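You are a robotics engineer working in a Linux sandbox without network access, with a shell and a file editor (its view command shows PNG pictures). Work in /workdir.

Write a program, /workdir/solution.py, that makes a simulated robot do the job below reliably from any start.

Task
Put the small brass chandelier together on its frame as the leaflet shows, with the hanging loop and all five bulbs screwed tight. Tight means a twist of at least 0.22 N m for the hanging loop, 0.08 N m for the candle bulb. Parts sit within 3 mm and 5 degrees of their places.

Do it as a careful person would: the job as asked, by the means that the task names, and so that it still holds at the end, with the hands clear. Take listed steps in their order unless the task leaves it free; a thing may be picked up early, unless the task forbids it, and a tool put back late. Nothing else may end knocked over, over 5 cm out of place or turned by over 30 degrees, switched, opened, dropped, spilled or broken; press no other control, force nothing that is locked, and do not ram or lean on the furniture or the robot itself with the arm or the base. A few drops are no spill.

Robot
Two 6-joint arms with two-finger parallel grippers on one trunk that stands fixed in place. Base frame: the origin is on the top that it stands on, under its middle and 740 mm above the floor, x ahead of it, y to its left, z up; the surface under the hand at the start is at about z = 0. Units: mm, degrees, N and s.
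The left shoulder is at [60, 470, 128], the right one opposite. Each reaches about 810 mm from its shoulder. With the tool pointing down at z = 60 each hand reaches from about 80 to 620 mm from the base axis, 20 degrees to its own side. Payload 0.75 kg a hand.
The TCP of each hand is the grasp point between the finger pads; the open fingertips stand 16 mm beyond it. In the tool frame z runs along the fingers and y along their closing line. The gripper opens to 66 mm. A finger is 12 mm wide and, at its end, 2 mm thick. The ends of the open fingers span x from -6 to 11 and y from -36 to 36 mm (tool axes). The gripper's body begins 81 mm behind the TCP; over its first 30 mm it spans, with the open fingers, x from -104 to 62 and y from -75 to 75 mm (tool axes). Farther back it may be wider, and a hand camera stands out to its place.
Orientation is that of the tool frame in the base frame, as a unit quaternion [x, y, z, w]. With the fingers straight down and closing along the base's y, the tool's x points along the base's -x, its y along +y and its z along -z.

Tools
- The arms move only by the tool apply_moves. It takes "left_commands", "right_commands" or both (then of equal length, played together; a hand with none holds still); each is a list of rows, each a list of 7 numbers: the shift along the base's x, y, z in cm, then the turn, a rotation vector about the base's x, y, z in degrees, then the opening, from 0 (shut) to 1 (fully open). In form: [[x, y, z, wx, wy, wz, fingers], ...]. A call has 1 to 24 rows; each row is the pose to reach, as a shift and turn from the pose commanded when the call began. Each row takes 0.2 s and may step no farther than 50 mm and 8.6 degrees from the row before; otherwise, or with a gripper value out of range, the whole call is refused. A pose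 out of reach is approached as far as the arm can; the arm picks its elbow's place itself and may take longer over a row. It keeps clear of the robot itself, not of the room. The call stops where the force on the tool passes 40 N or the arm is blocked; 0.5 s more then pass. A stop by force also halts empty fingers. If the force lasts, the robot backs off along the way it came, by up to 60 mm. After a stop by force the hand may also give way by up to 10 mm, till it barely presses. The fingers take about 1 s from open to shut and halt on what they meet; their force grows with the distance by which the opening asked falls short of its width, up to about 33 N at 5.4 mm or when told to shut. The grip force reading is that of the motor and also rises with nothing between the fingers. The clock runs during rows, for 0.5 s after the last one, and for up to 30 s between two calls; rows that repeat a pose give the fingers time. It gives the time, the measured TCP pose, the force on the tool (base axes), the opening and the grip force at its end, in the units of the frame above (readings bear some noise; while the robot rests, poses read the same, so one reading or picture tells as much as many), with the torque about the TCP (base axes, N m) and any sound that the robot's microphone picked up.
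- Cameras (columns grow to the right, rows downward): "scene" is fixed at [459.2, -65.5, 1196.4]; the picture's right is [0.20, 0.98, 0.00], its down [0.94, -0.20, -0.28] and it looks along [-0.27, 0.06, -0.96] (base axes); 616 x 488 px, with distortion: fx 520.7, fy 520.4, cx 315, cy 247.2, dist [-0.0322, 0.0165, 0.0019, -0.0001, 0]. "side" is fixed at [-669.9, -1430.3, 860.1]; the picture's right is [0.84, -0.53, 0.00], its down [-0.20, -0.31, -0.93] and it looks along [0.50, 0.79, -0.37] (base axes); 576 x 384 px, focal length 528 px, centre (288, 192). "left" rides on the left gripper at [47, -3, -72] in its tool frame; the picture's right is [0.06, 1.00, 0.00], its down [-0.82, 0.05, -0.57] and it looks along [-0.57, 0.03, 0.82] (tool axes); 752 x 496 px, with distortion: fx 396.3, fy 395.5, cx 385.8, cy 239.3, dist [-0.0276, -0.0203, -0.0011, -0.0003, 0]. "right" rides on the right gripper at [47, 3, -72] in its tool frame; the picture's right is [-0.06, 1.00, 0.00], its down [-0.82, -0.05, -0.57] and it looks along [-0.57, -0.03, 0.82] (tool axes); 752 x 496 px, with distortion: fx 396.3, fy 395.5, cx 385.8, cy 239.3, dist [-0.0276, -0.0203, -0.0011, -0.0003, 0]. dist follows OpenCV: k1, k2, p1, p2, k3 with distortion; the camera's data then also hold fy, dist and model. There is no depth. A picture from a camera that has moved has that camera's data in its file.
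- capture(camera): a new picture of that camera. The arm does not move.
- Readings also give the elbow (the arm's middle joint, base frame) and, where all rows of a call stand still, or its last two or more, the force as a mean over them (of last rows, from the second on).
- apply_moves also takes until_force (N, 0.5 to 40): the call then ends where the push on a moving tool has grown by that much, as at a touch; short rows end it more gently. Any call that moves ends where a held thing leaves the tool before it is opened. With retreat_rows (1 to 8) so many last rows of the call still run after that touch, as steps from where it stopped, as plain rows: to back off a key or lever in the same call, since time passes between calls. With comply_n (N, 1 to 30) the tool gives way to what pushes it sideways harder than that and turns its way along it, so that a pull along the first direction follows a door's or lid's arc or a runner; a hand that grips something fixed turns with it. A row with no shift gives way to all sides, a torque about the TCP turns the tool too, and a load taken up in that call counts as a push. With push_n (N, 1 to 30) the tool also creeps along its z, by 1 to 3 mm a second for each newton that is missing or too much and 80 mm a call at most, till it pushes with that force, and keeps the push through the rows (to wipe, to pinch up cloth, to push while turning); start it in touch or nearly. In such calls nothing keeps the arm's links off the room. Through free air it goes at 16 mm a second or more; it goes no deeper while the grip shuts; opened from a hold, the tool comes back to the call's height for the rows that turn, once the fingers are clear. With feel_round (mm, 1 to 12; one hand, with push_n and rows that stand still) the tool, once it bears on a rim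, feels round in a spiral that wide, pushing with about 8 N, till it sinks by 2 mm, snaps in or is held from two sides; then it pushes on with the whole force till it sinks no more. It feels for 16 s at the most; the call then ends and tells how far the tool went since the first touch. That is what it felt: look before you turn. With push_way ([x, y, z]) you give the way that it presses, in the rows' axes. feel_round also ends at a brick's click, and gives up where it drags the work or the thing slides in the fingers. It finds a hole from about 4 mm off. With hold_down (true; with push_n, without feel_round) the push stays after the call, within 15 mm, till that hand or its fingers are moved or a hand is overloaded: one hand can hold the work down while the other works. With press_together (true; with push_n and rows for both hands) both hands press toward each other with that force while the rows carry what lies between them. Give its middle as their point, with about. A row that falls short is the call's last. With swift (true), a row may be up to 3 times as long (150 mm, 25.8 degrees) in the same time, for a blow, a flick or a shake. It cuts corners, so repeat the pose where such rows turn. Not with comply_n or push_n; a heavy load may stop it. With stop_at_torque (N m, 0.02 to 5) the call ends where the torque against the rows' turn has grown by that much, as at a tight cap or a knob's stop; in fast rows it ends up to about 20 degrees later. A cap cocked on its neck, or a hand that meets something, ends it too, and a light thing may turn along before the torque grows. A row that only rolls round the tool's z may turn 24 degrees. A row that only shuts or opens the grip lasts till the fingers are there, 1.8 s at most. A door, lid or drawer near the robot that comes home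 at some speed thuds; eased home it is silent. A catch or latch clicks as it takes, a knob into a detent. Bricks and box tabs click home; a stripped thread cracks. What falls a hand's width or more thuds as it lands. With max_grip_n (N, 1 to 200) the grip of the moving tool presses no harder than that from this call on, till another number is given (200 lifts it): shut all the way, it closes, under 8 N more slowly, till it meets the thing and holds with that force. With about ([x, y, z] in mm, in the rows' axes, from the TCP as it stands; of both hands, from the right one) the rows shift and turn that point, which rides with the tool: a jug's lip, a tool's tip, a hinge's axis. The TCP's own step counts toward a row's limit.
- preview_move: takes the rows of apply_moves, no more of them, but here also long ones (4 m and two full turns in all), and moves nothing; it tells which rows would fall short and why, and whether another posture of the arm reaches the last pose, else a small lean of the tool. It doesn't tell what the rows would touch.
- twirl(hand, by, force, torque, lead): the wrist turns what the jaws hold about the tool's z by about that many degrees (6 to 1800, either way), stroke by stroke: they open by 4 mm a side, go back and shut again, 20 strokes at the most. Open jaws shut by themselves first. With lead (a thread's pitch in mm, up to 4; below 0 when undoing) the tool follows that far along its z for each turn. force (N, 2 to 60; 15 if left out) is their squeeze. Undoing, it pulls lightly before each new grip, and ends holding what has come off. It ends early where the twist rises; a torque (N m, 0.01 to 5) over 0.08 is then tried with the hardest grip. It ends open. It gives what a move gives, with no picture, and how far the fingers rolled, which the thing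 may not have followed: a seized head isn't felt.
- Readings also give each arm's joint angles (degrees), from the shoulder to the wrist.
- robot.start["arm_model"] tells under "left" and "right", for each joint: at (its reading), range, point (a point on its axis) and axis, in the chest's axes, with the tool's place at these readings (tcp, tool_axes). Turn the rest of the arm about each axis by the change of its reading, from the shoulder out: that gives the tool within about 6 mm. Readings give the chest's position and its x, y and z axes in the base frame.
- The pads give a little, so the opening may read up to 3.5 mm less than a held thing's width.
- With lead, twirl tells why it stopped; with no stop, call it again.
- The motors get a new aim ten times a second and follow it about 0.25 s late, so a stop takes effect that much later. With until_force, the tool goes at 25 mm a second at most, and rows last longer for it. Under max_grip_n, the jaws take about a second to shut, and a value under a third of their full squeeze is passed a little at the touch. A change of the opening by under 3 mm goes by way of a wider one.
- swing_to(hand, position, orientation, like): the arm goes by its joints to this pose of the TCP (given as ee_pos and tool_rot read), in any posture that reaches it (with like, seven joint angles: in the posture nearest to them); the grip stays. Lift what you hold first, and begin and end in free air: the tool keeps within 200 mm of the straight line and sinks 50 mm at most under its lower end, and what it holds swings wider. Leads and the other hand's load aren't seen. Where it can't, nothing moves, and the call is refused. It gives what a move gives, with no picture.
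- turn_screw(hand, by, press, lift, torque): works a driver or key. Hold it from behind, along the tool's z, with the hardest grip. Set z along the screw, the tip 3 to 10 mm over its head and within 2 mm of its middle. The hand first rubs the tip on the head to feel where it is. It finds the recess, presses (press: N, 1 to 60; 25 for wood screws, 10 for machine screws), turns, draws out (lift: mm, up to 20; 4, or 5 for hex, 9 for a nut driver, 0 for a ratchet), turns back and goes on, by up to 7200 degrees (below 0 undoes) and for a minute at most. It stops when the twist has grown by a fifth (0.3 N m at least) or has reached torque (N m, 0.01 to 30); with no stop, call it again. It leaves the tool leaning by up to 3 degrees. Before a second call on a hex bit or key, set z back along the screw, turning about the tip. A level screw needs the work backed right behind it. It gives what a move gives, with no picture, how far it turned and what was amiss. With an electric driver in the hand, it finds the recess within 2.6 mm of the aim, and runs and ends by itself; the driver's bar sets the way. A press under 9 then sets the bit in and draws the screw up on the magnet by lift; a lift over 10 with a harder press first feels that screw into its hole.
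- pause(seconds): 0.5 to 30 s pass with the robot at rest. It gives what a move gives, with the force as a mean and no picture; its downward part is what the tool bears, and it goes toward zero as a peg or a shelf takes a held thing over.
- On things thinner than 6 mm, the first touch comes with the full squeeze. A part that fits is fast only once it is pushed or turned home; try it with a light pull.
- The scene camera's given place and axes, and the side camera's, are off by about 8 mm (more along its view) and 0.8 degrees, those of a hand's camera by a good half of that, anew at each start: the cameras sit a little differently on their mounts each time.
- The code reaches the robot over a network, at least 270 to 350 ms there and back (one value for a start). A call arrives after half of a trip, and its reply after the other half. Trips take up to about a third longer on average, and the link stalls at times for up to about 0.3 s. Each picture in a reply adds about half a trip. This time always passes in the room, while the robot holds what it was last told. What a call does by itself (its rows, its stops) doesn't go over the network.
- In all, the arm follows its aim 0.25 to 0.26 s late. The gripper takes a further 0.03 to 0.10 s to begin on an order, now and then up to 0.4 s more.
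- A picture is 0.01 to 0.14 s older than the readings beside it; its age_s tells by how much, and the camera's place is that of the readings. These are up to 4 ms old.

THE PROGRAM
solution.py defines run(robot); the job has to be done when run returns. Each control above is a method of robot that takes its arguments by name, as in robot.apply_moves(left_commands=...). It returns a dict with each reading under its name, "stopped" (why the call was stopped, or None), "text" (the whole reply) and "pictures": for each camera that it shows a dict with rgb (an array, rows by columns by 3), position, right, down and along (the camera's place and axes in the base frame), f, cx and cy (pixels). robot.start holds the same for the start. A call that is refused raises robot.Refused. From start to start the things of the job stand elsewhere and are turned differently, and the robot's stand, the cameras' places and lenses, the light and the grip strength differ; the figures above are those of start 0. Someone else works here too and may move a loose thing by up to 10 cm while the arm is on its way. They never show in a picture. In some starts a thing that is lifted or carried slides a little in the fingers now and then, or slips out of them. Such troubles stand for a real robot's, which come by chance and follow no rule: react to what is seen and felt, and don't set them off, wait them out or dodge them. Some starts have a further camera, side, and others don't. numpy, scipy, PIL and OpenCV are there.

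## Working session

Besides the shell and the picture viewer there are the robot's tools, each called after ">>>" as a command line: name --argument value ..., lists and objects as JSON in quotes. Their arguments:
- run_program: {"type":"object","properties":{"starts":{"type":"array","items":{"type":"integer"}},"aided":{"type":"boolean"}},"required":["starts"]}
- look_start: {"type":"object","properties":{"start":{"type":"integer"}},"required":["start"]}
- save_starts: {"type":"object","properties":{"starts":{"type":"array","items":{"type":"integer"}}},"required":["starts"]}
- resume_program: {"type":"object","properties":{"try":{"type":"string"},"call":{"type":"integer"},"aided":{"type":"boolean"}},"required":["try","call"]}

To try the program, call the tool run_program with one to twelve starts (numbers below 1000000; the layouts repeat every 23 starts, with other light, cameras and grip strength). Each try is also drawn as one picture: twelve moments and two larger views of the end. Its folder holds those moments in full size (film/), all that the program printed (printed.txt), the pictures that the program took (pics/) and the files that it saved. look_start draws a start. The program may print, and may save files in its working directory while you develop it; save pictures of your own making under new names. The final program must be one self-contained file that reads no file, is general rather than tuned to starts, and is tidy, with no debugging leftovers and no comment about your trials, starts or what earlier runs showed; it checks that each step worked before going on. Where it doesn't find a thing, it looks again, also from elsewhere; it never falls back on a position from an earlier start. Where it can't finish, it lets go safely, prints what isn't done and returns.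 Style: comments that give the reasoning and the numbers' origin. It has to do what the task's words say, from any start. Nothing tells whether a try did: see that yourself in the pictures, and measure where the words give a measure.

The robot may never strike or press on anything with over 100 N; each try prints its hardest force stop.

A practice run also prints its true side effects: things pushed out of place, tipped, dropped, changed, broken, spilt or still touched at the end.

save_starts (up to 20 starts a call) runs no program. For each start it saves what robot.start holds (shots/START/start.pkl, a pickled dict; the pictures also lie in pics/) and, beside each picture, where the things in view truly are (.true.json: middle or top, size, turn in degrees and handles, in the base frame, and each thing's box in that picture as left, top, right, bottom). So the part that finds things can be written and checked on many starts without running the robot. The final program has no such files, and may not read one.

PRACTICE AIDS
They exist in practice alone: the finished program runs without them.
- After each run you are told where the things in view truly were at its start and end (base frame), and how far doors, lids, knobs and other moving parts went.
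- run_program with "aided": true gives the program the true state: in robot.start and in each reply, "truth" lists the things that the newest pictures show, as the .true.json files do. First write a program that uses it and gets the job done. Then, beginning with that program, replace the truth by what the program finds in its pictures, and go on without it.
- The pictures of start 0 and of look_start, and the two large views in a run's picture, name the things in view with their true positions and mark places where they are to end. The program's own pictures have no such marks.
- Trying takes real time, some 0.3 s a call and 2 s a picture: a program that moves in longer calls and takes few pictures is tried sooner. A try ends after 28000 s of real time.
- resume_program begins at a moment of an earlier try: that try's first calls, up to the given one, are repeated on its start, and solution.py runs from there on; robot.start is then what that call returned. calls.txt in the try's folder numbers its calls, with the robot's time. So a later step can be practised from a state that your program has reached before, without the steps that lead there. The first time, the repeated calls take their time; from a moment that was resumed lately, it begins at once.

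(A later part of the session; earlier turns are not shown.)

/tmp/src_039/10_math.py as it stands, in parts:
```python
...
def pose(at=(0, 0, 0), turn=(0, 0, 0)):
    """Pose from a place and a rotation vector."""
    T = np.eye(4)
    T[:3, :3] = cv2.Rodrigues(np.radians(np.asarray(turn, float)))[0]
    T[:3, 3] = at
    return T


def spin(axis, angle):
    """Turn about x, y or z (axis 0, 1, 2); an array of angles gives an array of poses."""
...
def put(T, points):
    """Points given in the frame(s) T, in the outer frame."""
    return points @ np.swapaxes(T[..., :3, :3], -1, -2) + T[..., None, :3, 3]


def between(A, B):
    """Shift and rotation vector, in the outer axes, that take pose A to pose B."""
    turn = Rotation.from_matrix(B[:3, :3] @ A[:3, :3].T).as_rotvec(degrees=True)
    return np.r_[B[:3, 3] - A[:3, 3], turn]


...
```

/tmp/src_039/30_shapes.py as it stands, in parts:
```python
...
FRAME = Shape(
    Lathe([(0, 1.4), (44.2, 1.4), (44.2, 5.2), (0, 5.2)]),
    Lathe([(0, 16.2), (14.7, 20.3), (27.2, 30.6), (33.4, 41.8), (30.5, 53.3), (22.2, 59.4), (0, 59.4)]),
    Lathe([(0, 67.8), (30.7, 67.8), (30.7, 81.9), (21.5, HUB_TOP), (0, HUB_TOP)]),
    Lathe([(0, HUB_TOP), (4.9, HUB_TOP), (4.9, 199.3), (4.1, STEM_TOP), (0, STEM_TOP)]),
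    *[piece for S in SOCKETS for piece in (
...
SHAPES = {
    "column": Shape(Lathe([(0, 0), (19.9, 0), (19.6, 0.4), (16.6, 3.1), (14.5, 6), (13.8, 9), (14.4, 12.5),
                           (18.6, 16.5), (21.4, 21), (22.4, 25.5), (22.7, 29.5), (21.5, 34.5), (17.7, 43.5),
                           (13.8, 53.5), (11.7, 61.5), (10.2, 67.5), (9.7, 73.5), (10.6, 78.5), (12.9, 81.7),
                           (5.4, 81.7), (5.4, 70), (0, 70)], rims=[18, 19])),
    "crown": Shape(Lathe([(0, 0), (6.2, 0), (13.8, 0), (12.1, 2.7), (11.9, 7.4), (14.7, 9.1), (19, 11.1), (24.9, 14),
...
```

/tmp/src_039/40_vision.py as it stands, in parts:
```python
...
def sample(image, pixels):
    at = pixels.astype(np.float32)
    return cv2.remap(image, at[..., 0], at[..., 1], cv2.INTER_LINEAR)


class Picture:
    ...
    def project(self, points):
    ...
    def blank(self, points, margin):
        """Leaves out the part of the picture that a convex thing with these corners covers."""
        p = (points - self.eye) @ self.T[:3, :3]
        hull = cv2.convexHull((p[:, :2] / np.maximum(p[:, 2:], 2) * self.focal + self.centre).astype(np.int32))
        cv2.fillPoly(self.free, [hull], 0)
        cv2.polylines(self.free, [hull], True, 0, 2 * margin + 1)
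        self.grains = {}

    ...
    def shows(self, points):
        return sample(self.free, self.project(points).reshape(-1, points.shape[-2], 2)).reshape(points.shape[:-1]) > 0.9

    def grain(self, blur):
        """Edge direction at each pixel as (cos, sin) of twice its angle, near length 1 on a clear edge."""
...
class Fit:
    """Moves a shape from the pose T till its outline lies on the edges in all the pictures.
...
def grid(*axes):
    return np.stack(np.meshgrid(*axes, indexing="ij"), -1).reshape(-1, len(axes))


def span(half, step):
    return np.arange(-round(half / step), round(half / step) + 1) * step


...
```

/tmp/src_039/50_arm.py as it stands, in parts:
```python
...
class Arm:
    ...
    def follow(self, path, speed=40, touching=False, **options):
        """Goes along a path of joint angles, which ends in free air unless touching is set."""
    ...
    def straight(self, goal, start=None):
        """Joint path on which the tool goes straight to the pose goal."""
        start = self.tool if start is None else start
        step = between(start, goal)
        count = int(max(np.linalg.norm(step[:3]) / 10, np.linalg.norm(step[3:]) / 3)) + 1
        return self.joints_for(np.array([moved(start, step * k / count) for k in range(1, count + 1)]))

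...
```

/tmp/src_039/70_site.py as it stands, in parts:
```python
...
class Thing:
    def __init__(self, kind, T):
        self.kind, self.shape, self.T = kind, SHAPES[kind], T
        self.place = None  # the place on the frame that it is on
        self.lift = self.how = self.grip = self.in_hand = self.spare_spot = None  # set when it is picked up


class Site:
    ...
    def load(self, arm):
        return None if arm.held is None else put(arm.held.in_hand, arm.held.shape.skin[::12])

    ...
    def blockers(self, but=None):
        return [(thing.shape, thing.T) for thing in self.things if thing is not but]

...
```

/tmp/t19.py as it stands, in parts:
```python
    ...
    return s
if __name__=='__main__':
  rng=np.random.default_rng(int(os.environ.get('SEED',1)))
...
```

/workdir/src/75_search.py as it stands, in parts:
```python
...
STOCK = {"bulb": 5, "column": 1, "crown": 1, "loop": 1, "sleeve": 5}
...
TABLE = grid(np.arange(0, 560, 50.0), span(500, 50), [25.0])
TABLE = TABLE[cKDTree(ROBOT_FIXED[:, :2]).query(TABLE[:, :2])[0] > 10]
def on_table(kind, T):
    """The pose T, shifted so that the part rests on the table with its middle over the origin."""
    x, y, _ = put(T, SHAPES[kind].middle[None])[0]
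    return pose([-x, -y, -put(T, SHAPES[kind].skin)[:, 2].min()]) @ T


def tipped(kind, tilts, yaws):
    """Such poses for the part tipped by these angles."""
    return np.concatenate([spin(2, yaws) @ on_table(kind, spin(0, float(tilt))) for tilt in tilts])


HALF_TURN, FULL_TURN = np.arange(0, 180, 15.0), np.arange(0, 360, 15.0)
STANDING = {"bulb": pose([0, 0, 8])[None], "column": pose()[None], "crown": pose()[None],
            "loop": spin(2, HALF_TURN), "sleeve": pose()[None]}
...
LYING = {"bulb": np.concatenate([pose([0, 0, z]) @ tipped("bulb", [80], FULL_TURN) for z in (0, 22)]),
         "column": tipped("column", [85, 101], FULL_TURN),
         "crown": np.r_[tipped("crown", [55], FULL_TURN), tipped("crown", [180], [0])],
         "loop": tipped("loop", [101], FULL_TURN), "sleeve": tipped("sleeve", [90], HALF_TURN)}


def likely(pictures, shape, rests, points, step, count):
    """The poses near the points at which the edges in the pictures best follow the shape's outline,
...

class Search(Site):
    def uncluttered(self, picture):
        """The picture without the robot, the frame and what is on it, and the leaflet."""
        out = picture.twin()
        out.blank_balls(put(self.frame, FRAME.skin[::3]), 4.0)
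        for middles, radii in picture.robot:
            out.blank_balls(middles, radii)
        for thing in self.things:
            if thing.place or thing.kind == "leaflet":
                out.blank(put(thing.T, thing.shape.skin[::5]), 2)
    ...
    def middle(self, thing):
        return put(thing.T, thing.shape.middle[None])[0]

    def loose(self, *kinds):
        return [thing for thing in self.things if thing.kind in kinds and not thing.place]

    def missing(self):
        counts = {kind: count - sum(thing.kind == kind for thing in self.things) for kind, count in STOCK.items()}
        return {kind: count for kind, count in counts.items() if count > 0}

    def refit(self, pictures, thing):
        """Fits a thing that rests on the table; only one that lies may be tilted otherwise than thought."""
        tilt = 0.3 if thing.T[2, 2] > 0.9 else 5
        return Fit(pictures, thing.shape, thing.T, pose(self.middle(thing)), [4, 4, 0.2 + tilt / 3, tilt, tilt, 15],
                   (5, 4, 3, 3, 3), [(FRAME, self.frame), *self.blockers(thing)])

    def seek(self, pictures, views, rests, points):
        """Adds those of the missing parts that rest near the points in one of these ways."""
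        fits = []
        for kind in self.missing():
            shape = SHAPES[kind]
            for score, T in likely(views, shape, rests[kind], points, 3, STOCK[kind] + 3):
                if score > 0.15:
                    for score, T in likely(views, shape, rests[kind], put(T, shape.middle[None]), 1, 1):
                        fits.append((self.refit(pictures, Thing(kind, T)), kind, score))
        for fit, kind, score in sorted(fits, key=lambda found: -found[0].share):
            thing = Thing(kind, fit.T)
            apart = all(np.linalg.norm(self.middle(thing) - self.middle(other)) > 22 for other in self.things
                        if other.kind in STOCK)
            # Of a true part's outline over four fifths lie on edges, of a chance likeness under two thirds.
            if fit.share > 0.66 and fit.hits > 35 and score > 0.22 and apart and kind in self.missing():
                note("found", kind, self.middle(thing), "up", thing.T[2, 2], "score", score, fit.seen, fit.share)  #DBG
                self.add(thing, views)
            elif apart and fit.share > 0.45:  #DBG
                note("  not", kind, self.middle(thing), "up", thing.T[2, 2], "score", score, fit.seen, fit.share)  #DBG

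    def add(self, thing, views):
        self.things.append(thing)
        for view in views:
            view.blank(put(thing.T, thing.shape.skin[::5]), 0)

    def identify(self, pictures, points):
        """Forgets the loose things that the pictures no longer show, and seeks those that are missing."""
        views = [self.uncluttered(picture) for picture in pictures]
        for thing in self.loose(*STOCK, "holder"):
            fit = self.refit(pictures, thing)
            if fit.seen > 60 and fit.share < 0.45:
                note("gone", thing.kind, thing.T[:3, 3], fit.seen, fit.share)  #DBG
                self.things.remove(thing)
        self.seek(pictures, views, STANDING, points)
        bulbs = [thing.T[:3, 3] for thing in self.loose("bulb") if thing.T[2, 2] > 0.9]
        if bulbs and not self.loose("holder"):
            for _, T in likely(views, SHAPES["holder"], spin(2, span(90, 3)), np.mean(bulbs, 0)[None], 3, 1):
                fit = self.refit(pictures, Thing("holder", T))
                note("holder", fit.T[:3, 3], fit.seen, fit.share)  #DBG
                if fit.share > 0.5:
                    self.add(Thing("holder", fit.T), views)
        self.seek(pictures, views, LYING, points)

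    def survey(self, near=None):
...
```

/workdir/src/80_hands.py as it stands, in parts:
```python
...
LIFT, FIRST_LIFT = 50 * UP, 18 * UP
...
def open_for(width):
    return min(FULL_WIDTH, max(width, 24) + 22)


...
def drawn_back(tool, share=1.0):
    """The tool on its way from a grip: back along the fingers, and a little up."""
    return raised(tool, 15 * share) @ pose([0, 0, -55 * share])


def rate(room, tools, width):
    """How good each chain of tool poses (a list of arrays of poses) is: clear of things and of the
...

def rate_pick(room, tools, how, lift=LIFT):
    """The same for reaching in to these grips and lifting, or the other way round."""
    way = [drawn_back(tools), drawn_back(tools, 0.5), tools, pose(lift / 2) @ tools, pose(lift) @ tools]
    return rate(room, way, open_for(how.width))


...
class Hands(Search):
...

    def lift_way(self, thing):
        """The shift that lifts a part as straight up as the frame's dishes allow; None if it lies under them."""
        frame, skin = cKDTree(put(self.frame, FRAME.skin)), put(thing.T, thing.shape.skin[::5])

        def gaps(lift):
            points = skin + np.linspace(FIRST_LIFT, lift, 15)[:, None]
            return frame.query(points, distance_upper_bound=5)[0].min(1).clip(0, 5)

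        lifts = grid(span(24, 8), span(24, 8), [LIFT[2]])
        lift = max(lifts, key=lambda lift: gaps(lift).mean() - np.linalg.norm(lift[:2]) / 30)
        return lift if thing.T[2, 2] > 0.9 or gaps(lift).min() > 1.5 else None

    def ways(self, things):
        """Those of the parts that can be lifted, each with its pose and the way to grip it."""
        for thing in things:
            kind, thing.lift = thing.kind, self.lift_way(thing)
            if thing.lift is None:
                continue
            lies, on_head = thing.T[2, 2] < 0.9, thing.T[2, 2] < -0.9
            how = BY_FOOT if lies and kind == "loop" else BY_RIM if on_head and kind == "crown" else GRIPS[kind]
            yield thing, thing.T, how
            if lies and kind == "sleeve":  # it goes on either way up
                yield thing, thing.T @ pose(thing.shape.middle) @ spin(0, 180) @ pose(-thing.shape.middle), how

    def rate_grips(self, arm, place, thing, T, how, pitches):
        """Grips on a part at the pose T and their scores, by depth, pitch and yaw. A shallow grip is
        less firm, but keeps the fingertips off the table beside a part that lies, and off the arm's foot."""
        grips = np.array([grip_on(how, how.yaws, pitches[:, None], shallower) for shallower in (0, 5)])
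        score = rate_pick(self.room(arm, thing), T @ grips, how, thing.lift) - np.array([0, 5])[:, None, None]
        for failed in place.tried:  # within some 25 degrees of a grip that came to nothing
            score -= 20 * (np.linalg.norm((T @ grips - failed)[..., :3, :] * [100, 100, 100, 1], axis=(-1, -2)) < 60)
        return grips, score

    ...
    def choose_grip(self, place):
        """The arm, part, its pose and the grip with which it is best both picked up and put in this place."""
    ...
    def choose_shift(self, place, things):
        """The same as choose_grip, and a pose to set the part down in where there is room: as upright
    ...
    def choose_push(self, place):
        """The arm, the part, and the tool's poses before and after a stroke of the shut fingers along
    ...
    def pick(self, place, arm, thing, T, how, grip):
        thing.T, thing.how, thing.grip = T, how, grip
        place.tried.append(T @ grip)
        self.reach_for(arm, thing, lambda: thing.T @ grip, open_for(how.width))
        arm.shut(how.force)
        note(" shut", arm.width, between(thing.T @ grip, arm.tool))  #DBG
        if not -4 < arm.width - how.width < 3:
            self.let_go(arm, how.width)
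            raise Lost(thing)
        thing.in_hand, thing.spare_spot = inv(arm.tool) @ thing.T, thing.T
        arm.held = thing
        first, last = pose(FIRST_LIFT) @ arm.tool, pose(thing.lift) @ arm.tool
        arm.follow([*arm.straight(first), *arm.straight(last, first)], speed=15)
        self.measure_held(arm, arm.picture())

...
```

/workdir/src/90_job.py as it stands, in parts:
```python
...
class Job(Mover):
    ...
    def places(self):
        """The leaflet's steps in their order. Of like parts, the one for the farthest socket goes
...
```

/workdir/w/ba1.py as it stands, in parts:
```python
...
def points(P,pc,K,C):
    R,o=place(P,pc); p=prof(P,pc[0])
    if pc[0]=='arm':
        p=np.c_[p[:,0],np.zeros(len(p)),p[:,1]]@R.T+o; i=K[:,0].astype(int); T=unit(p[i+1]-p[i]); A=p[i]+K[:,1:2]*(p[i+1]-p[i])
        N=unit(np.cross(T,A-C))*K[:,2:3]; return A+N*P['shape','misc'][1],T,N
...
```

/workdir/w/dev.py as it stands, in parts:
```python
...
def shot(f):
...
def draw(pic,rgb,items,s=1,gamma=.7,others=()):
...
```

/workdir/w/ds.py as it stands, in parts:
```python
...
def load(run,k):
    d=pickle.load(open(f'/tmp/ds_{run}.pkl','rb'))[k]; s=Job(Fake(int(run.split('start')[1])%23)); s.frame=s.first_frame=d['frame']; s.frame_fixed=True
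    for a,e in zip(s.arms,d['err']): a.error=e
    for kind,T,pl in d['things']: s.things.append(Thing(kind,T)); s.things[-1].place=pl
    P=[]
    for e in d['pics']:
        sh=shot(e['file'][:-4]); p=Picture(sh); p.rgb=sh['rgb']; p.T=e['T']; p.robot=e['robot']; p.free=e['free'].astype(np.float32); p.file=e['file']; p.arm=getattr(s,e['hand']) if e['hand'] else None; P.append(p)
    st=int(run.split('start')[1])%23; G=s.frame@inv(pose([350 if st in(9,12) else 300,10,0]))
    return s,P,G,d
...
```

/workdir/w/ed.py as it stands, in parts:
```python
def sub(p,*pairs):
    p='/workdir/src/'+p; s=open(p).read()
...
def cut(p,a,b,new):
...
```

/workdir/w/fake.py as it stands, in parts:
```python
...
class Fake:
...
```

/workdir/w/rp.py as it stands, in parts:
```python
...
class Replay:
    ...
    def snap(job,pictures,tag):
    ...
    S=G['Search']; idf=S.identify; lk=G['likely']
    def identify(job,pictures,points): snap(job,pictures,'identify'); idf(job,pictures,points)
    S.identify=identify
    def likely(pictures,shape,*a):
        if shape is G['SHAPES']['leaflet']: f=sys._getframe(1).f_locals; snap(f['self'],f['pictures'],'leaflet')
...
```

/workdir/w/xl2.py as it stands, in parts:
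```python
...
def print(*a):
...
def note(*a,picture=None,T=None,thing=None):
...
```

View /tmp/a.png

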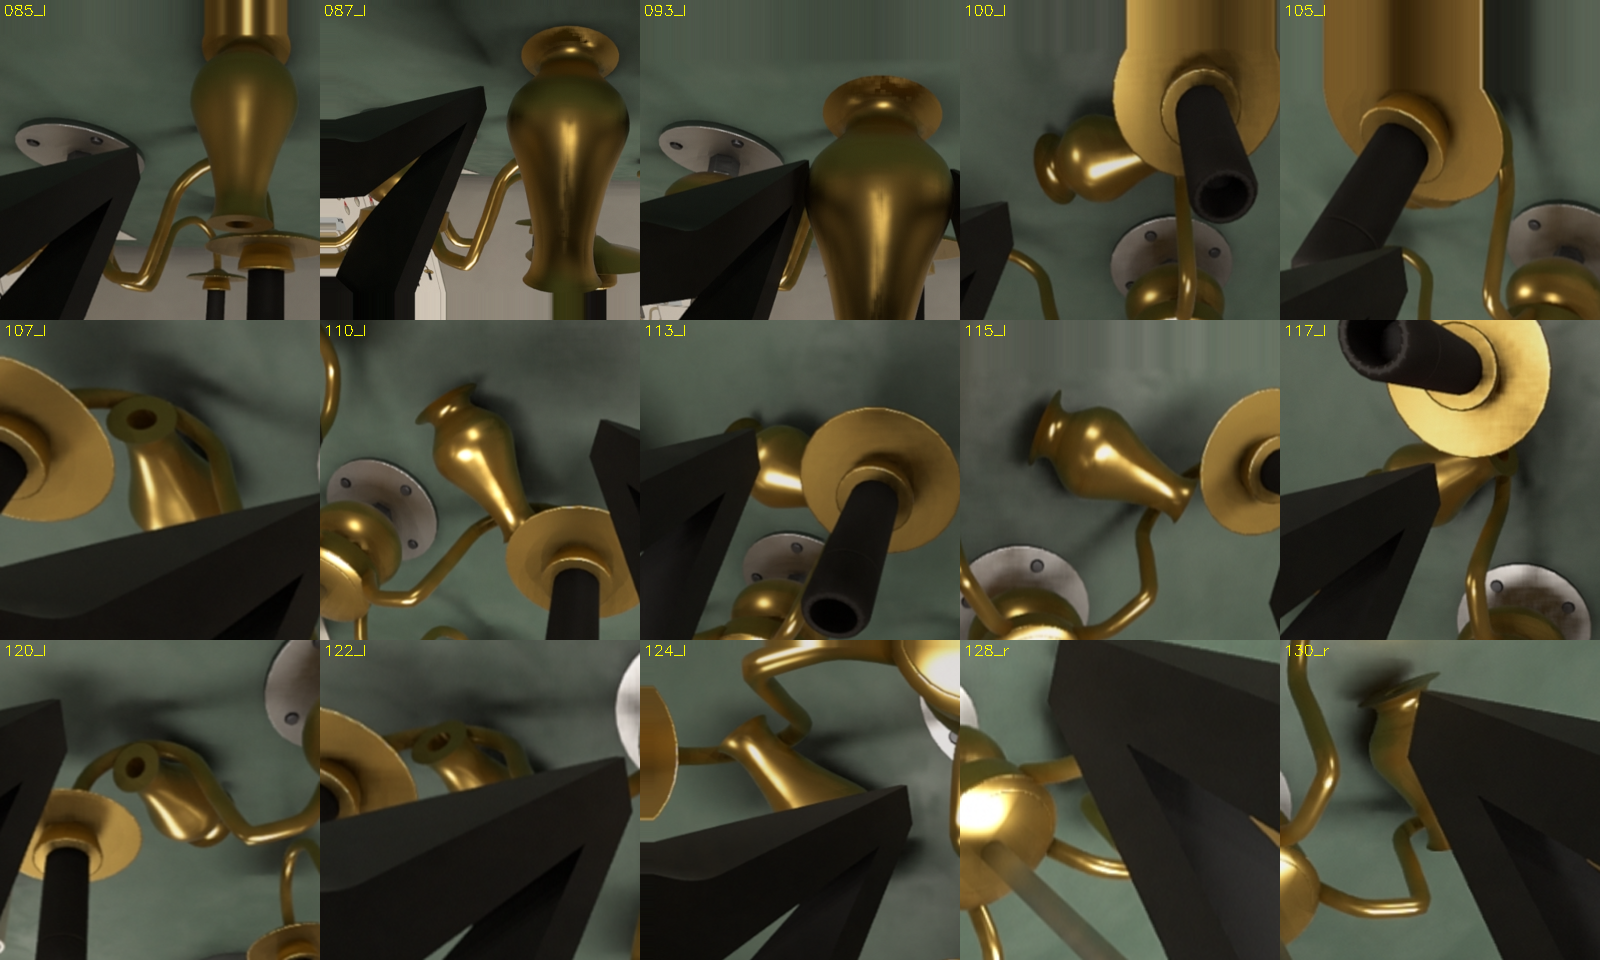

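```bash
cd /workdir; python3 - <<'E'
import glob,pickle,os,numpy as np
np.set_printoptions(precision=0,suppress=True)
n=0
for d in sorted(glob.glob('runs/0[234]*_start*')):
    if not os.path.exists(d+'/log.pkl'): continue
    try: L=pickle.load(open(d+'/log.pkl','rb'))
    except Exception: continue
    if len(L)<100: continue
    n+=1
    f=d+'/notes.txt' if os.path.exists(d+'/notes.txt') else d+'/printed.txt'
    N=open(f).read().split('\n')
    for i,e in enumerate(L):
        r=e['r']
        if 'left the tool' in (r.get('stopped') or '') or 'thud' in r['text']:
            h='left' if 'left_commands' in e['kw'] or 'left' in (r.get('stopped') or '') else 'right'
            p=[x for x in L[:i] if h+'_ee_pos' in x['r']][-1]['r']
            g=[l for l in N if (' GRIP ' in l or ' SHIFT ' in l) and l.split()[0].isdigit() and int(l.split()[0])<=e['n']][-1:]
            fo=[l for l in N if ' found ' in l and l.split()[0].isdigit() and int(l.split()[0])>e['n']][:1]
            print(d[5:],e['n'],np.array(p[h+'_ee_pos']),'->',np.array(r[h+'_ee_pos']),'thud' if 'thud' in r['text'] else '', '|',' '.join(g[0].split()[2:4]) if g else '','|',fo[0][:60] if fo else '')
print(n)
E
```

```text
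030_start12 132 [230. 400. 342.] -> [228. 400. 342.] thud | hanging loop | 232 found sleeve [190.  287.8  28.6] up 1.0 score 0.44 373 0
030_start15 178 [304.  15. 228.] -> [304.  15. 224.] thud | hanging loop | 
031_start13 93 [357. 283.  71.] -> [357. 283.  73.]  | crown left | 107 found sleeve [282.7 339.2  28.6] up 1.0 score 0.51 301 0
031_start5 317 [158.  -0. 148.] -> [158.  -0. 148.] thud | sleeve 4 | 368 found sleeve [231.4 -61.7  11.3] up 0.0 score 0.52 559 0
032_start5 93 [359. 302.  26.] -> [359. 302.  78.]  | crown left | 105 found crown [398.  361.5  11.1] up -1.0 score 0.65 275 0
032_start8 128 [303.  29. 239.] -> [301.  86. 270.]  | hanging loop | 
036_start7001 113 [267. 455.  87.] -> [268. 455.  89.]  | hanging loop | 147 found sleeve [186.8 415.9  28.7] up 1.0 score 0.44 142 0
041_start20019 71 [239. 142.  81.] -> [332.  34. 267.] thud | column left | 
041_start20022 97 [468. 290.  76.] -> [374. 118. 235.] thud | crown left | 124 found sleeve [272.8 227.9  28.6] up 1.0 score 0.55 258 0
59
```

>>> save_starts --starts '[20019]'

```text
shots/20019: start.pkl, pics/000_scene.true.json, pics/000_right.true.json, pics/000_left.true.json, pics/000_side.true.json
```

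```bash
cd /workdir; export OMP_NUM_THREADS=1; python3 - <<'E'
s=open('w/rp.py').read()
s=s.replace("def identify(job,pictures,points): snap(job,pictures,'identify'); idf(job,pictures,points)","def identify(job,pictures,points):\n        snap(job,pictures,'identify')\n        if len(D)<=2 or not os.environ.get('SKIP'): idf(job,pictures,points)")
open('w/rp.py','w').write(s)
E
time SKIP=1 timeout 560 python3 w/rp.py 041_start20019 5 | tail -3; python3 -c "
import pickle
D=pickle.load(open('/tmp/ds_041_start20019.pkl','rb'))
for d in D: print(d['tag'],d['n'],len(d['pics']),len(d['things']))"
```

```text
column: the column is not where it was
leaflet 28 11 0
identify 59 14 1
identify 113 14 14
identify 144 28 14
identify 175 28 14
real	4m22.825s
user	4m21.034s
sys	0m0.670s
```

```bash
cd /workdir; export OMP_NUM_THREADS=1; cat > /tmp/t54.py <<'E'
import sys; sys.path.insert(0,'/tmp')
from t19 import *
def load(run,k):
    D=pickle.load(open(f'/tmp/ds_{run}.pkl','rb'))[k]
    s=Job(Fake(9)); s.frame=D['frame']
    for k,T,pl in D['things']: t=Thing(k,T); t.place=pl or None; s.things.append(t)
    P=[];R=[]
    for p in D['pics']:
        sh=shot(p['file'][:-4]); q=Picture(sh); q.T=p['T']; q.free=p['free'].astype(np.float32); q.robot=p['robot']; P.append(q); R.append(sh['rgb'])
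    return s,P,R
if __name__=='__main__':
  ims=[]
  for run,k in (('041_start20019',2),('041_start20019',3),('039_start7001',2)):
    s,P,R=load(run,k); V_=[s.uncluttered(p) for p in P]
    for v in V_:
        for t in s.things: v.blank(put(t.T,t.shape.skin[::5]),2)
    X,Y=np.arange(0,560,5.),span(500,5); pts=grid(X,Y,[25.]); num=den=0
    for v in V_:
        busy=cv2.GaussianBlur(np.linalg.norm(v.grain(0.5),axis=2),(0,0),12); free=cv2.GaussianBlur(v.free,(0,0),12)
        u=v.project(pts).reshape(len(X),len(Y),2); num=num+sample(busy,u); den=den+sample(free,u)
    sc=num/(den+1); print(sc.max(),pts[sc.argmax()]); sc2=sc.ravel().copy()
    for i in range(6):
        j=sc2.argmax(); print('  ',pts[j,:2],round(float(sc2[j]),3)); sc2[np.linalg.norm(pts-pts[j],axis=1)<50]=0
    ims.append(cv2.resize(cv2.applyColorMap((sc*600).clip(0,255).astype(np.uint8),cv2.COLORMAP_JET),None,fx=4,fy=4)[::-1,::-1])
  cv2.imwrite('/tmp/a.png',np.vstack(ims))
E
python3 /tmp/t54.py
```

```text
0.5024806 [270. 100.  25.]
   [270. 100.] 0.502
   [455. 225.] 0.452
   [310. 130.] 0.376
   [ 325. -125.] 0.198
   [270.  50.] 0.175
   [555. -60.] 0.171
0.5359733 [280. 100.  25.]
   [280. 100.] 0.536
   [455. 225.] 0.424
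   [320. 130.] 0.315
   [ 325. -125.] 0.219
   [275.  50.] 0.209
   [230. 425.] 0.204
0.17415814 [ 460. -100.   25.]
   [ 460. -100.] 0.174
   [ 470. -345.] 0.161
   [ 465. -245.] 0.152
   [   0. -145.] 0.132
   [   0. -365.] 0.122
   [   0. -195.] 0.12
```

View /tmp/a.png

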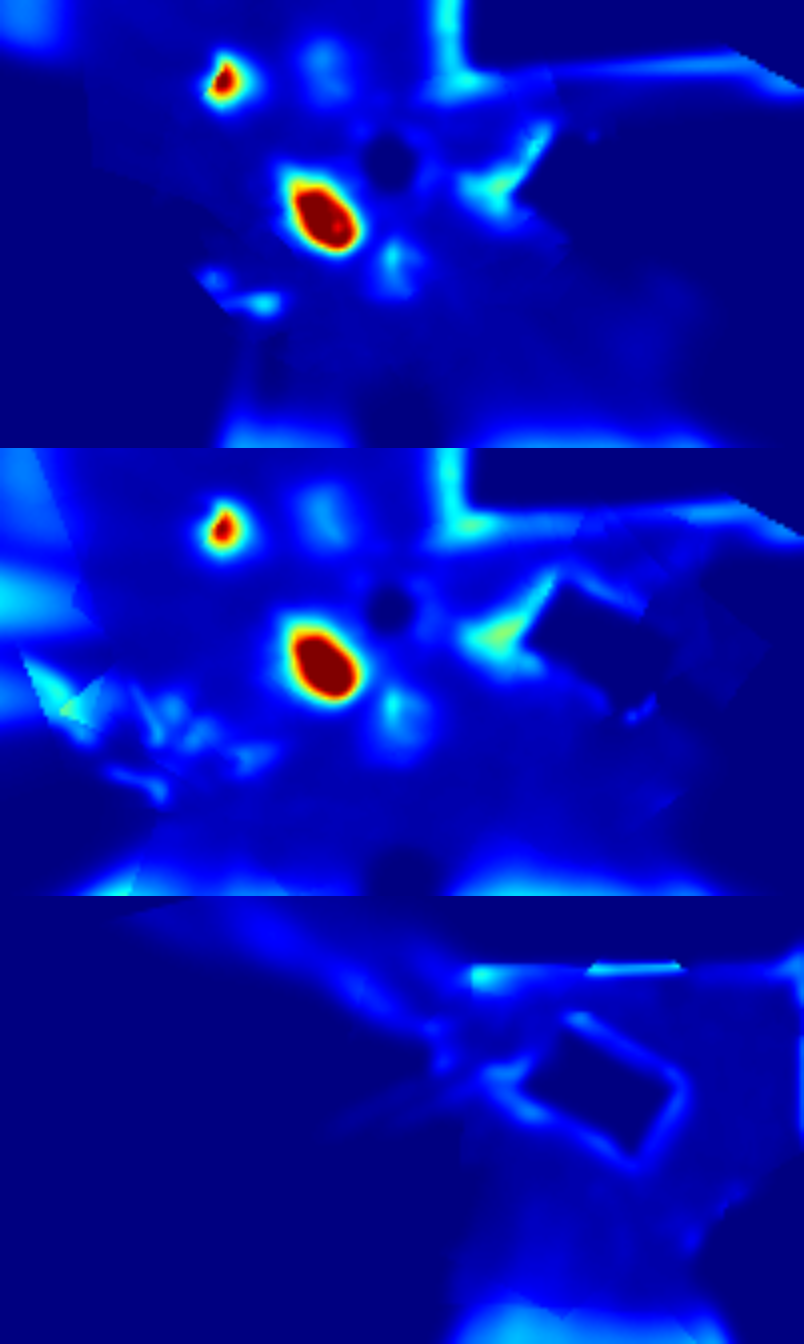

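```bash
cd /workdir; export OMP_NUM_THREADS=1; grep -E "found|not |holder|frame" runs/041_start20019/notes.txt | head -20; cat > /tmp/t55.py <<'E'
import sys; sys.path.insert(0,'/tmp')
from t54 import *
s,P,R=load('041_start20019',2); ims=[]
for p,r in zip(P,R):
    c=s.middle(s.loose('crown')[0]); u=p.project(c[None])[0]
    if p.shows(c[None,None])[0,0]:
        im=draw(p,r,[(t.shape,t.T) for t in s.things],2); ims.append(cv2.getRectSubPix(im,(400,400),tuple(map(float,2*u))))
ims=ims[:8]
while len(ims)%4: ims.append(0*ims[0])
cv2.imwrite('/tmp/a.png',np.vstack([np.hstack(ims[i:i+4]) for i in range(0,len(ims),4)]))
E
python3 /tmp/t55.py
```

```text
28 frame [352.3  13.4   0. ] [1, 1, 1, 1, 1, 1, 1, 1, 1, 1] 
59 found column [261.7 144.6  40.6] up 1.0 score 0.64 542 0.94 
59 found bulb [ 324.1 -288.6   51.8] up 1.0 score 0.5 178 0.89 
59 found sleeve [132.2 328.9  28.6] up 1.0 score 0.56 346 0.88 
59 found bulb [ 250.6 -282.8   51.8] up 1.0 score 0.44 152 0.88 
59 found sleeve [215.6 323.7  28.6] up 1.0 score 0.57 267 0.85 
59 found sleeve [207.8 271.   28.7] up 1.0 score 0.56 299 0.84 
59 found sleeve [168.6 207.2  28.6] up 1.0 score 0.53 292 0.84 
59 found bulb [ 284.4 -226.2   51.8] up 1.0 score 0.45 199 0.83 
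59 found bulb [ 357.9 -231.9   51.8] up 1.0 score 0.51 201 0.83 
59 found crown [474.1 246.1  11.7] up 1.0 score 0.63 163 0.83 
59 found sleeve [212.2 431.   28.6] up 1.0 score 0.47 207 0.81 
59 found bulb [ 318.4 -169.7   51.8] up 1.0 score 0.42 166 0.81 
59 found loop [265.2 460.4  26.2] up 1.0 score 0.47 208 0.74 
59 holder [ 312.8 -242.7   -0.5] 704 0.97 
column: the column is not where it was
Stopped: not found: column. Not done: column, crown, hanging loop, sleeve 1, sleeve 2, sleeve 3, sleeve 4, sleeve 5, bulb 1, bulb 2, bulb 3, bulb 4, bulb 5
```

View /tmp/a.png

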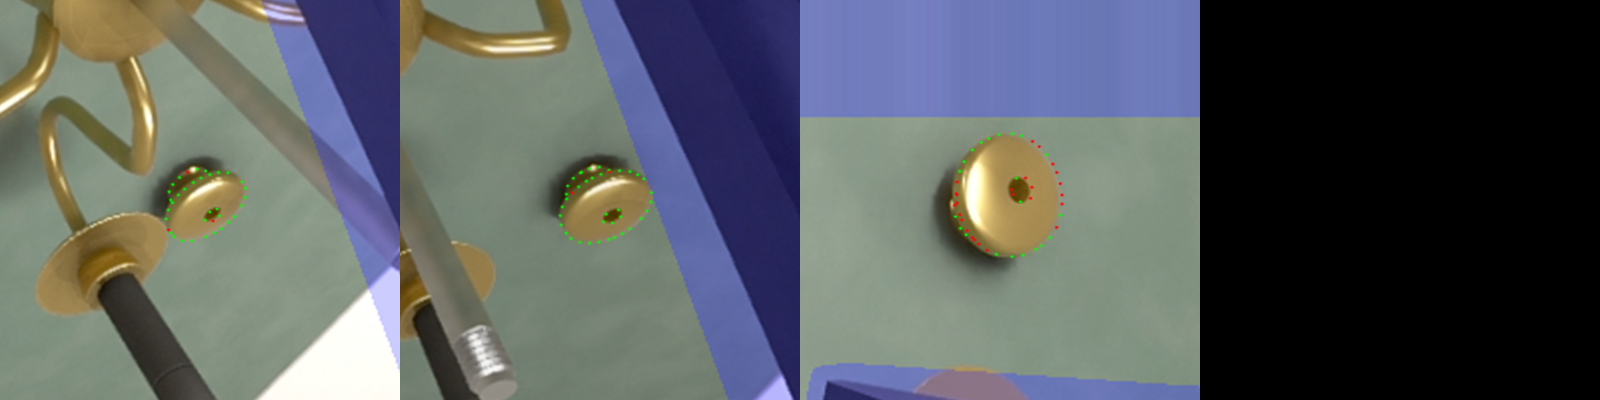

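```bash
cd /workdir; export OMP_NUM_THREADS=1; cat > /tmp/t56.py <<'E'
import sys; sys.path.insert(0,'/tmp')
from t54 import *
import cProfile,pstats
s,P,R=load('041_start20019',2); V_=[s.uncluttered(p) for p in P]
rests=tipped('column',[30,45,60,72,85,101,115,130,150],FULL_TURN)
pr=cProfile.Profile(); pr.enable(); t0=time.time()
F=likely(V_,SHAPES['column'],rests,np.array([[270,100,25.]]),3,4)
pr.disable(); print(time.time()-t0)
for sc,T in F: print(sc,put(T,SHAPES['column'].middle[None]),T[:3,2])
pstats.Stats(pr).sort_stats('cumtime').print_stats(14)
th=Thing('column',F[0][1]); f=s.refit(P,th); print(f.share,f.seen,put(f.T,th.shape.middle[None]),f.T[:3,2])
E
python3 /tmp/t56.py | cut -c1-150
```

```text
23.633137464523315
0.4697560365368505 [[288.   100.    31.02]] [0.67 0.67 0.31]
0.1767765202984531 [[285.   100.    23.61]] [-0.7  -0.7   0.09]
0.17042355930484093 [[282.   136.    28.27]] [-0.64 -0.64 -0.42]
0.14303769787290713 [[276.    91.    28.27]] [-0.88 -0.23 -0.42]
         2594878 function calls in 23.632 seconds

   Ordered by: cumulative time
   List reduced from 189 to 14 due to restriction <14>

   ncalls  tottime  percall  cumtime  percall filename:lineno(function)
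        1    0.062    0.062   23.632   23.632 /workdir/src/75_search.py:33(likely)
     2808    0.654    0.000   23.517    0.008 /workdir/src/40_vision.py:123(match)
     2808    0.477    0.000    6.943    0.002 /workdir/src/40_vision.py:92(outline)
     8438    5.201    0.001    6.042    0.001 /workdir/src/40_vision.py:53(project)
     5630    0.035    0.000    5.204    0.001 /workdir/src/40_vision.py:18(sample)
     5630    4.905    0.001    4.905    0.001 {remap}
    14040    3.357    0.000    3.415    0.000 /workdir/src/10_math.py:71(put)
     2808    1.070    0.000    3.081    0.001 /workdir/src/30_shapes.py:39(outline)
     2808    0.125    0.000    2.398    0.001 /workdir/src/30_shapes.py:126(hides)
     2808    0.707    0.000    1.447    0.001 /workdir/src/30_shapes.py:61(hides)
    59886    1.063    0.000    1.063    0.000 {method 'reduce' of 'numpy.ufunc' objects}
    14040    0.248    0.000    0.820    0.000 /workdir/src/30_shapes.py:18(round_about)
     2808    0.069    0.000    0.810    0.000 /workdir/src/40_vision.py:104(crossing)


0.6513317191283293 826 [[289.05 100.77  31.26]] [0.7  0.63 0.32]
```

```bash
cd /workdir; export OMP_NUM_THREADS=1; cat > /tmp/t57.py <<'E'
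import sys; sys.path.insert(0,'/tmp')
from t54 import *
s,P,R=load('041_start20019',2); sh=SHAPES['column']
T=pose([288,100,0])@max(tipped('column',[72],FULL_TURN),key=lambda T:T[:3,2]@[.67,.67,.31])
th=Thing('column',T); oth=[(FRAME,s.frame),*s.blockers()]
f=s.refit(P,th); print(f.share); ims=[]
for p,r in zip(P,R):
    g=Fit([p],sh,f.T,p.T,[.001]*6,(3,),oth); h=Fit([p],sh,f.T,pose(s.middle(th)),[1.5,1.5,1.5,.3,.3,.3],(5,4,3),oth)
    print(p.sighted if hasattr(p,'sighted') else '',g.seen,round(g.share,2),round(h.share,2),between(f.T,h.T)[:3])
    if g.seen>30:
        u=p.project(s.middle(th)[None])[0]; ims.append(cv2.getRectSubPix(draw(p,r,[(sh,f.T)],2,others=oth),(400,400),tuple(map(float,2*u))))
ims=ims[:8]
while len(ims)%4: ims.append(0*ims[0])
cv2.imwrite('/tmp/a.png',np.vstack([np.hstack(ims[i:i+4]) for i in range(0,len(ims),4)]))
E
python3 /tmp/t57.py; cat runs/0[34]*/notes.txt runs/03[34]*/printed.txt | grep -E "^[0-9]+   not " | awk '{print $NF, $(NF-2), $3}' | sort -rn | head -20; cat runs/0[34]*/notes.txt runs/03[34]*/printed.txt | grep -E "^[0-9]+ found " | awk '{print $NF, $(NF-2), $3}' | sort -n | head -20
```

```text
0.6513317191283293
 99 0.75 0.79 [ 0.4   0.17 -0.03]
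 28 0.96 0.93 [ 0.01  0.42 -0.12]
 90 0.74 0.78 [0.05 0.03 0.04]
 52 0.73 0.8 [ 0.15 -0.07  0.13]
 92 0.66 0.75 [ 0.07 -0.1  -0.22]
 38 0.66 0.84 [ 0.39 -0.35 -0.27]
 45 0.69 0.91 [ 0.33 -0.19 -0.13]
 0 0.0 0.0 [0. 0. 0.]
 32 0.84 0.88 [0.21 0.07 0.05]
 79 0.77 0.84 [ 0.04 -0.42 -0.13]
 65 0.66 0.88 [0.16 0.33 0.55]
 109 0.7 0.76 [0.07 0.27 0.24]
 55 0.8 0.77 [ 0.13  0.06 -0.01]
 49 0.94 0.94 [0.23 0.01 0.23]
0.95 0.21 sleeve
0.77 0.32 sleeve
0.65 0.23 sleeve
0.62 0.51 sleeve
0.59 0.28 sleeve
0.59 0.27 sleeve
0.58 0.07 sleeve
0.57 0.26 sleeve
0.55 0.18 sleeve
0.51 0.26 sleeve
0.47 0.36 sleeve
0.47 0.15 sleeve
0.46 0.26 sleeve
0.67 0.32 bulb
0.67 0.46 loop
0.67 0.55 sleeve
0.69 0.41 sleeve
0.69 0.55 sleeve
0.7 0.41 bulb
0.7 0.54 sleeve
0.71 0.42 bulb
0.71 0.51 sleeve
0.72 0.51 sleeve
0.72 0.65 crown
0.73 0.35 bulb
0.73 0.57 sleeve
0.73 0.66 crown
0.74 0.47 loop
0.75 0.38 bulb
0.75 0.41 bulb
0.75 0.42 bulb
0.75 0.47 sleeve
0.76 0.3 sleeve
```

View /tmp/a.png

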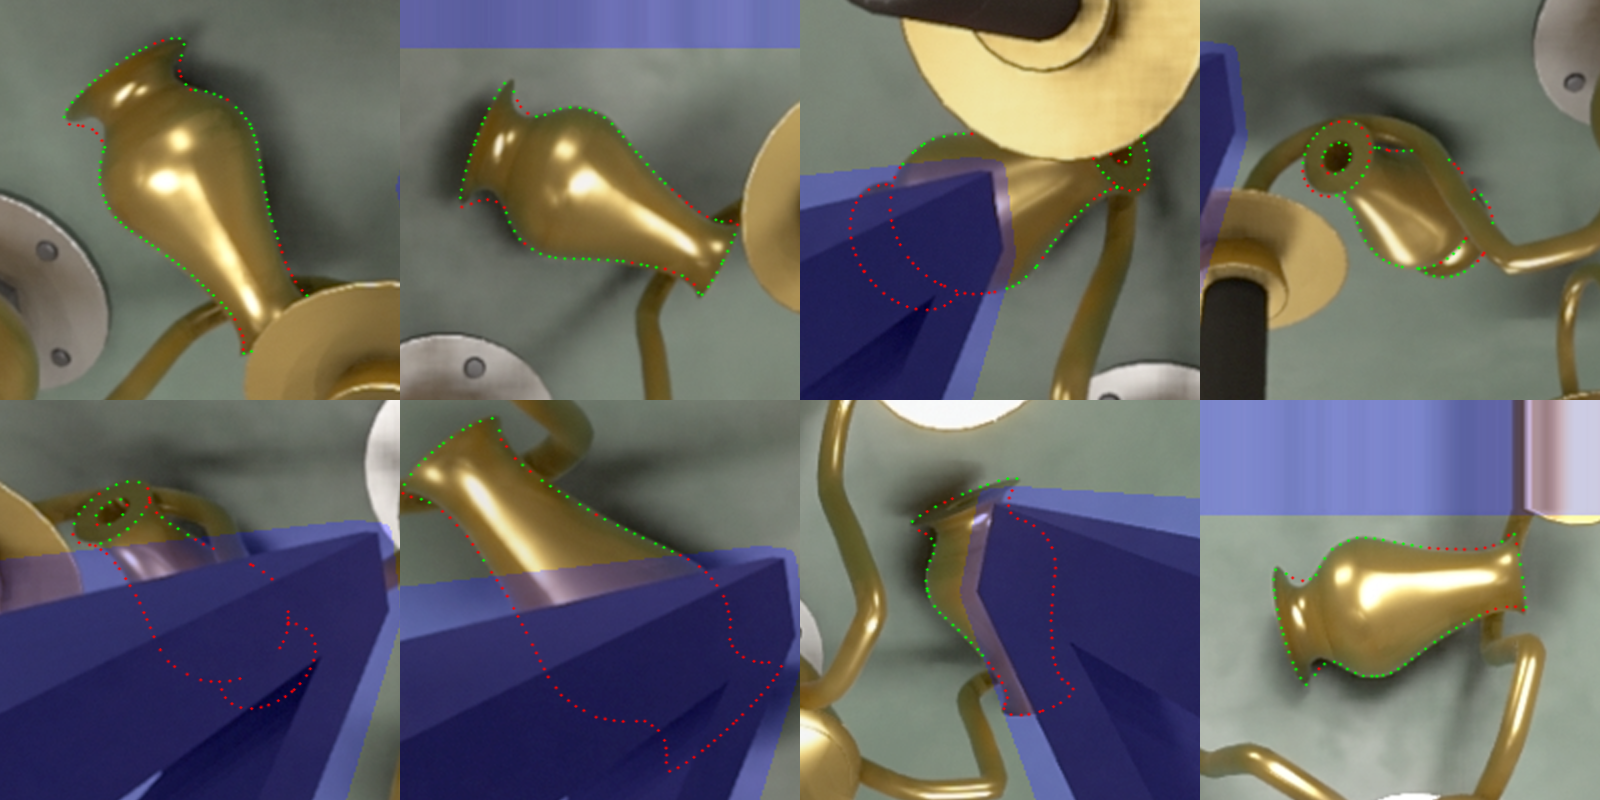

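```bash
cd /workdir; export OMP_NUM_THREADS=1; python3 - <<'E'
import sys; sys.path.insert(0,'w')
from ed import *
sub('75_search.py',
('''def tipped(kind, tilts, yaws):
    """Such poses for the part tipped by these angles."""
    return np.concatenate([spin(2, yaws) @ on_table(kind, spin(0, float(tilt))) for tilt in tilts])
''','''def tipped(kind, tilts, yaws, rolls=(0,)):
    """Such poses for the part rolled about its axis, tipped and turned by these angles."""
    return np.concatenate([spin(2, yaws) @ on_table(kind, spin(0, tilt) @ spin(2, roll))
                           for tilt, roll in grid(tilts, rolls)])
'''),
('''"sleeve": tipped("sleeve", [90], HALF_TURN)}
''','''"sleeve": tipped("sleeve", [90], HALF_TURN)}
# A part that has fallen against something may lean at any angle.
LEANING = {kind: tipped(kind, HALF_TURN[1:], FULL_TURN, HALF_TURN[::2] if kind == "loop" else [0]) for kind in STOCK}
'''),
('''class Search(Site):
''','''def busy_spots(pictures, points, count):
    """The places near the points at which the pictures show most edges, whatever their shape."""
    spots, edges, seen = points[:, None] + grid(span(20, 10), span(20, 10), [0]), 0, 1
    for picture in pictures:
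        pixels = picture.project(spots)
        edges += sample(cv2.GaussianBlur(np.linalg.norm(picture.grain(0.5), axis=2), (0, 0), 12), pixels)
        seen += sample(cv2.GaussianBlur(picture.free, (0, 0), 12), pixels)
    spots, score, found = spots.reshape(-1, 3), (edges / seen).ravel(), []
    for _ in range(count):
        found.append(spots[score.argmax()])
        note("  busy", found[-1], score.max())  #DBG
        score[np.linalg.norm(spots - found[-1], axis=1) < 40] = 0
    return np.array(found)


class Search(Site):
'''),
('''        tilt = 0.3 if thing.T[2, 2] > 0.9 else 5
        return Fit(pictures, thing.shape, thing.T, pose(self.middle(thing)), [4, 4, 0.2 + tilt / 3, tilt, tilt, 15],
                   (5, 4, 3, 3, 3), [(FRAME, self.frame), *self.blockers(thing)])
''','''        tilt = 0.3 if thing.T[2, 2] > 0.999 else 5
        return Fit(pictures, thing.shape, thing.T, pose(self.middle(thing)), [4, 4, 0.2 + tilt / 3, tilt, tilt, 15],
                   (6, 5, 4, 3, 3, 3, 3), [(FRAME, self.frame), *self.blockers(thing)])
'''),
('''                    for score, T in likely(views, shape, rests[kind], put(T, shape.middle[None]), 1, 1):
''','''                    alike = rests[kind][np.linalg.norm((rests[kind] - T)[:, :3, :3], axis=(1, 2)) < 0.8]  # 33 degrees
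                    for score, T in likely(views, shape, alike, put(T, shape.middle[None]), 1, 1):
'''),
('''            # Of a true part's outline over four fifths lie on edges, of a chance likeness under two thirds.
            if fit.share > 0.66 and fit.hits > 35 and score > 0.22 and apart and kind in self.missing():
''','''            # Of a true part's outline mostly four fifths lie on edges, of a chance likeness under two
            # thirds, and that has a low score as well.
            true = fit.share > (0.66 if score < 0.42 else 0.58) and fit.hits > 35 and score > 0.22
            if true and apart and kind in self.missing():
'''),
('''                self.add(thing, views)
''','''                self.things.append(thing)
                self.blank(views, thing)
'''),
('''    def add(self, thing, views):
        self.things.append(thing)
''','''    def blank(self, views, thing):
'''),
('''                self.things.remove(thing)
        self.seek(pictures, views, STANDING, points)
''','''                self.things.remove(thing)
            elif thing.kind in STOCK:
                self.blank(views, thing)
        self.seek(pictures, views, STANDING, points)
'''),
('''                    self.add(Thing("holder", fit.T), views)
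        self.seek(pictures, views, LYING, points)
''','''                    self.things.append(Thing("holder", fit.T))
        # The more ways to rest there are, the longer the search; so the likeliest spots come first.
        spots = busy_spots(views, points, 4) if self.missing() else ()
        for rests in (LYING, LEANING):
            for spot in spots:
                self.seek(pictures, views, rests, spot[None])
        self.seek(pictures, views, LYING, points)
'''))
cut('80_hands.py','    def lift_way(','    def ways(','''    def lift_way(self, thing):
        """How far a part has to go aside before it can go up past the frame's dishes; None if it is stuck."""
        others = cKDTree(np.vstack([put(T, shape.skin) for shape, T in [(FRAME, self.frame), *self.blockers(thing)]]))
        skin = put(thing.T, thing.shape.skin[::2])

        def gap(start, end):
            return min(5, others.query(skin + np.linspace(start, end, 8)[1:, None], distance_upper_bound=5)[0].min())

        best, asides = (-np.inf, None), grid(span(70, 7), span(70, 7), [0])
        if thing.T[2, 2] < 0.9 and gap(FIRST_LIFT / 4, FIRST_LIFT) < 1.5:
            return None
        for aside in sorted(asides, key=np.linalg.norm):
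            cost = np.linalg.norm(aside) / 30
            if 5 - cost <= best[0]:
                break
            up = gap(FIRST_LIFT + aside, LIFT + aside)
            if up - cost > best[0] and (thing.T[2, 2] > 0.9 or up > 1.5):
                if not aside.any() or gap(FIRST_LIFT, FIRST_LIFT + aside) > 1.5:
                    best = up - cost, aside
        return best[1]

''')
sub('80_hands.py',
('''def rate_pick(room, tools, how, lift=LIFT):
    """The same for reaching in to these grips and lifting, or the other way round."""
    way = [drawn_back(tools), drawn_back(tools, 0.5), tools, pose(lift / 2) @ tools, pose(lift) @ tools]
    return rate(room, way, open_for(how.width))
''','''def lifted(tool, aside):
    """The tool's poses as it lifts a part: a little up, then aside, then up."""
    return [pose(shift) @ tool for shift in (FIRST_LIFT, FIRST_LIFT + aside, LIFT + aside)]


def rate_pick(room, tools, how, aside=0):
    """As rate, for reaching in to these grips and lifting, or the other way round."""
    way = [drawn_back(tools), drawn_back(tools, 0.5), tools, *lifted(tools, aside)[1:]]
    return rate(room, way, open_for(how.width))
'''),
("kind, thing.lift = thing.kind, self.lift_way(thing)\n            if thing.lift is None:","kind, thing.aside = thing.kind, self.lift_way(thing)\n            if thing.aside is None:"),
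("how, thing.lift)","how, thing.aside)"),
('''        first, last = pose(FIRST_LIFT) @ arm.tool, pose(thing.lift) @ arm.tool
        arm.follow([*arm.straight(first), *arm.straight(last, first)], speed=15)
''','''        way = [arm.tool, *lifted(arm.tool, thing.aside)]
        arm.follow(np.vstack([arm.straight(end, start) for start, end in zip(way, way[1:])]), speed=15)
'''))
sub('70_site.py',("self.lift = self.how","self.aside = self.how"))
E
cat > /tmp/t58.py <<'E'
import sys; sys.path.insert(0,'/tmp')
from t54 import *
for run,k,near in (('039_start7001',2,[324,-288,0]),('041_start20019',2,[332,34,0])):
    s,P,R=load(run,k); pts=TABLE[np.linalg.norm((TABLE-near)[:,:2],axis=1)<150]
    t0=time.time(); s.identify(P,pts); print(s.missing(),time.time()-t0)
    s.steps=s.places(); th=s.things[-1]; t0=time.time(); print('aside',s.lift_way(th),time.time()-t0)
    pl=s.steps[0 if th.kind=='column' else 12]; s.parts_for=lambda p:[th]
    if not s.choose_grip(pl) and s.choose_shift(pl,[th])[0] is None: s.choose_push(pl)
E
python3 /tmp/t58.py
```

```text
     busy [ 320. -300.   25.] 0.36707935
     busy [ 330. -170.   25.] 0.30970368
     busy [ 380. -240.   25.] 0.28948218
     busy [ 270. -260.   25.] 0.27491337
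   found bulb [ 300.79 -279.87   38.47] up 0.05 score 0.48 308 0.96
{} 8.468341588973999
aside [0 0 0] 0.021248817443847656
   SHIFT right [ 332.14 -310.45   36.26] up 0.05 pitch -120.0 to [ 138.29 -138.83    9.74] [ 0.95 -0.25  0.17] 107.38
     busy [270. 100.  25.] 0.5024806
     busy [310. 110.  25.] 0.44788134
     busy [270.  60.  25.] 0.33256093
     busy [ 320. -120.   25.] 0.23938917
   found column [289.24 100.86  31.07] up 0.31 score 0.52 828 0.79
{} 83.10417246818542
aside [ -7 -21   0] 0.09988880157470703
   SHIFT left [260.02  75.23  18.51] up 0.31 pitch -90.0 to [ 98.13 157.58  18.4 ] [-0.93 -0.19  0.31] 98.86
numpy/_core/fromnumeric.py:3860: RuntimeWarning: Mean of empty slice.
  return _methods._mean(a, axis=axis, dtype=dtype,
numpy/_core/_methods.py:144: RuntimeWarning: invalid value encountered in scalar divide
  ret = ret.dtype.type(ret / rcount)
```

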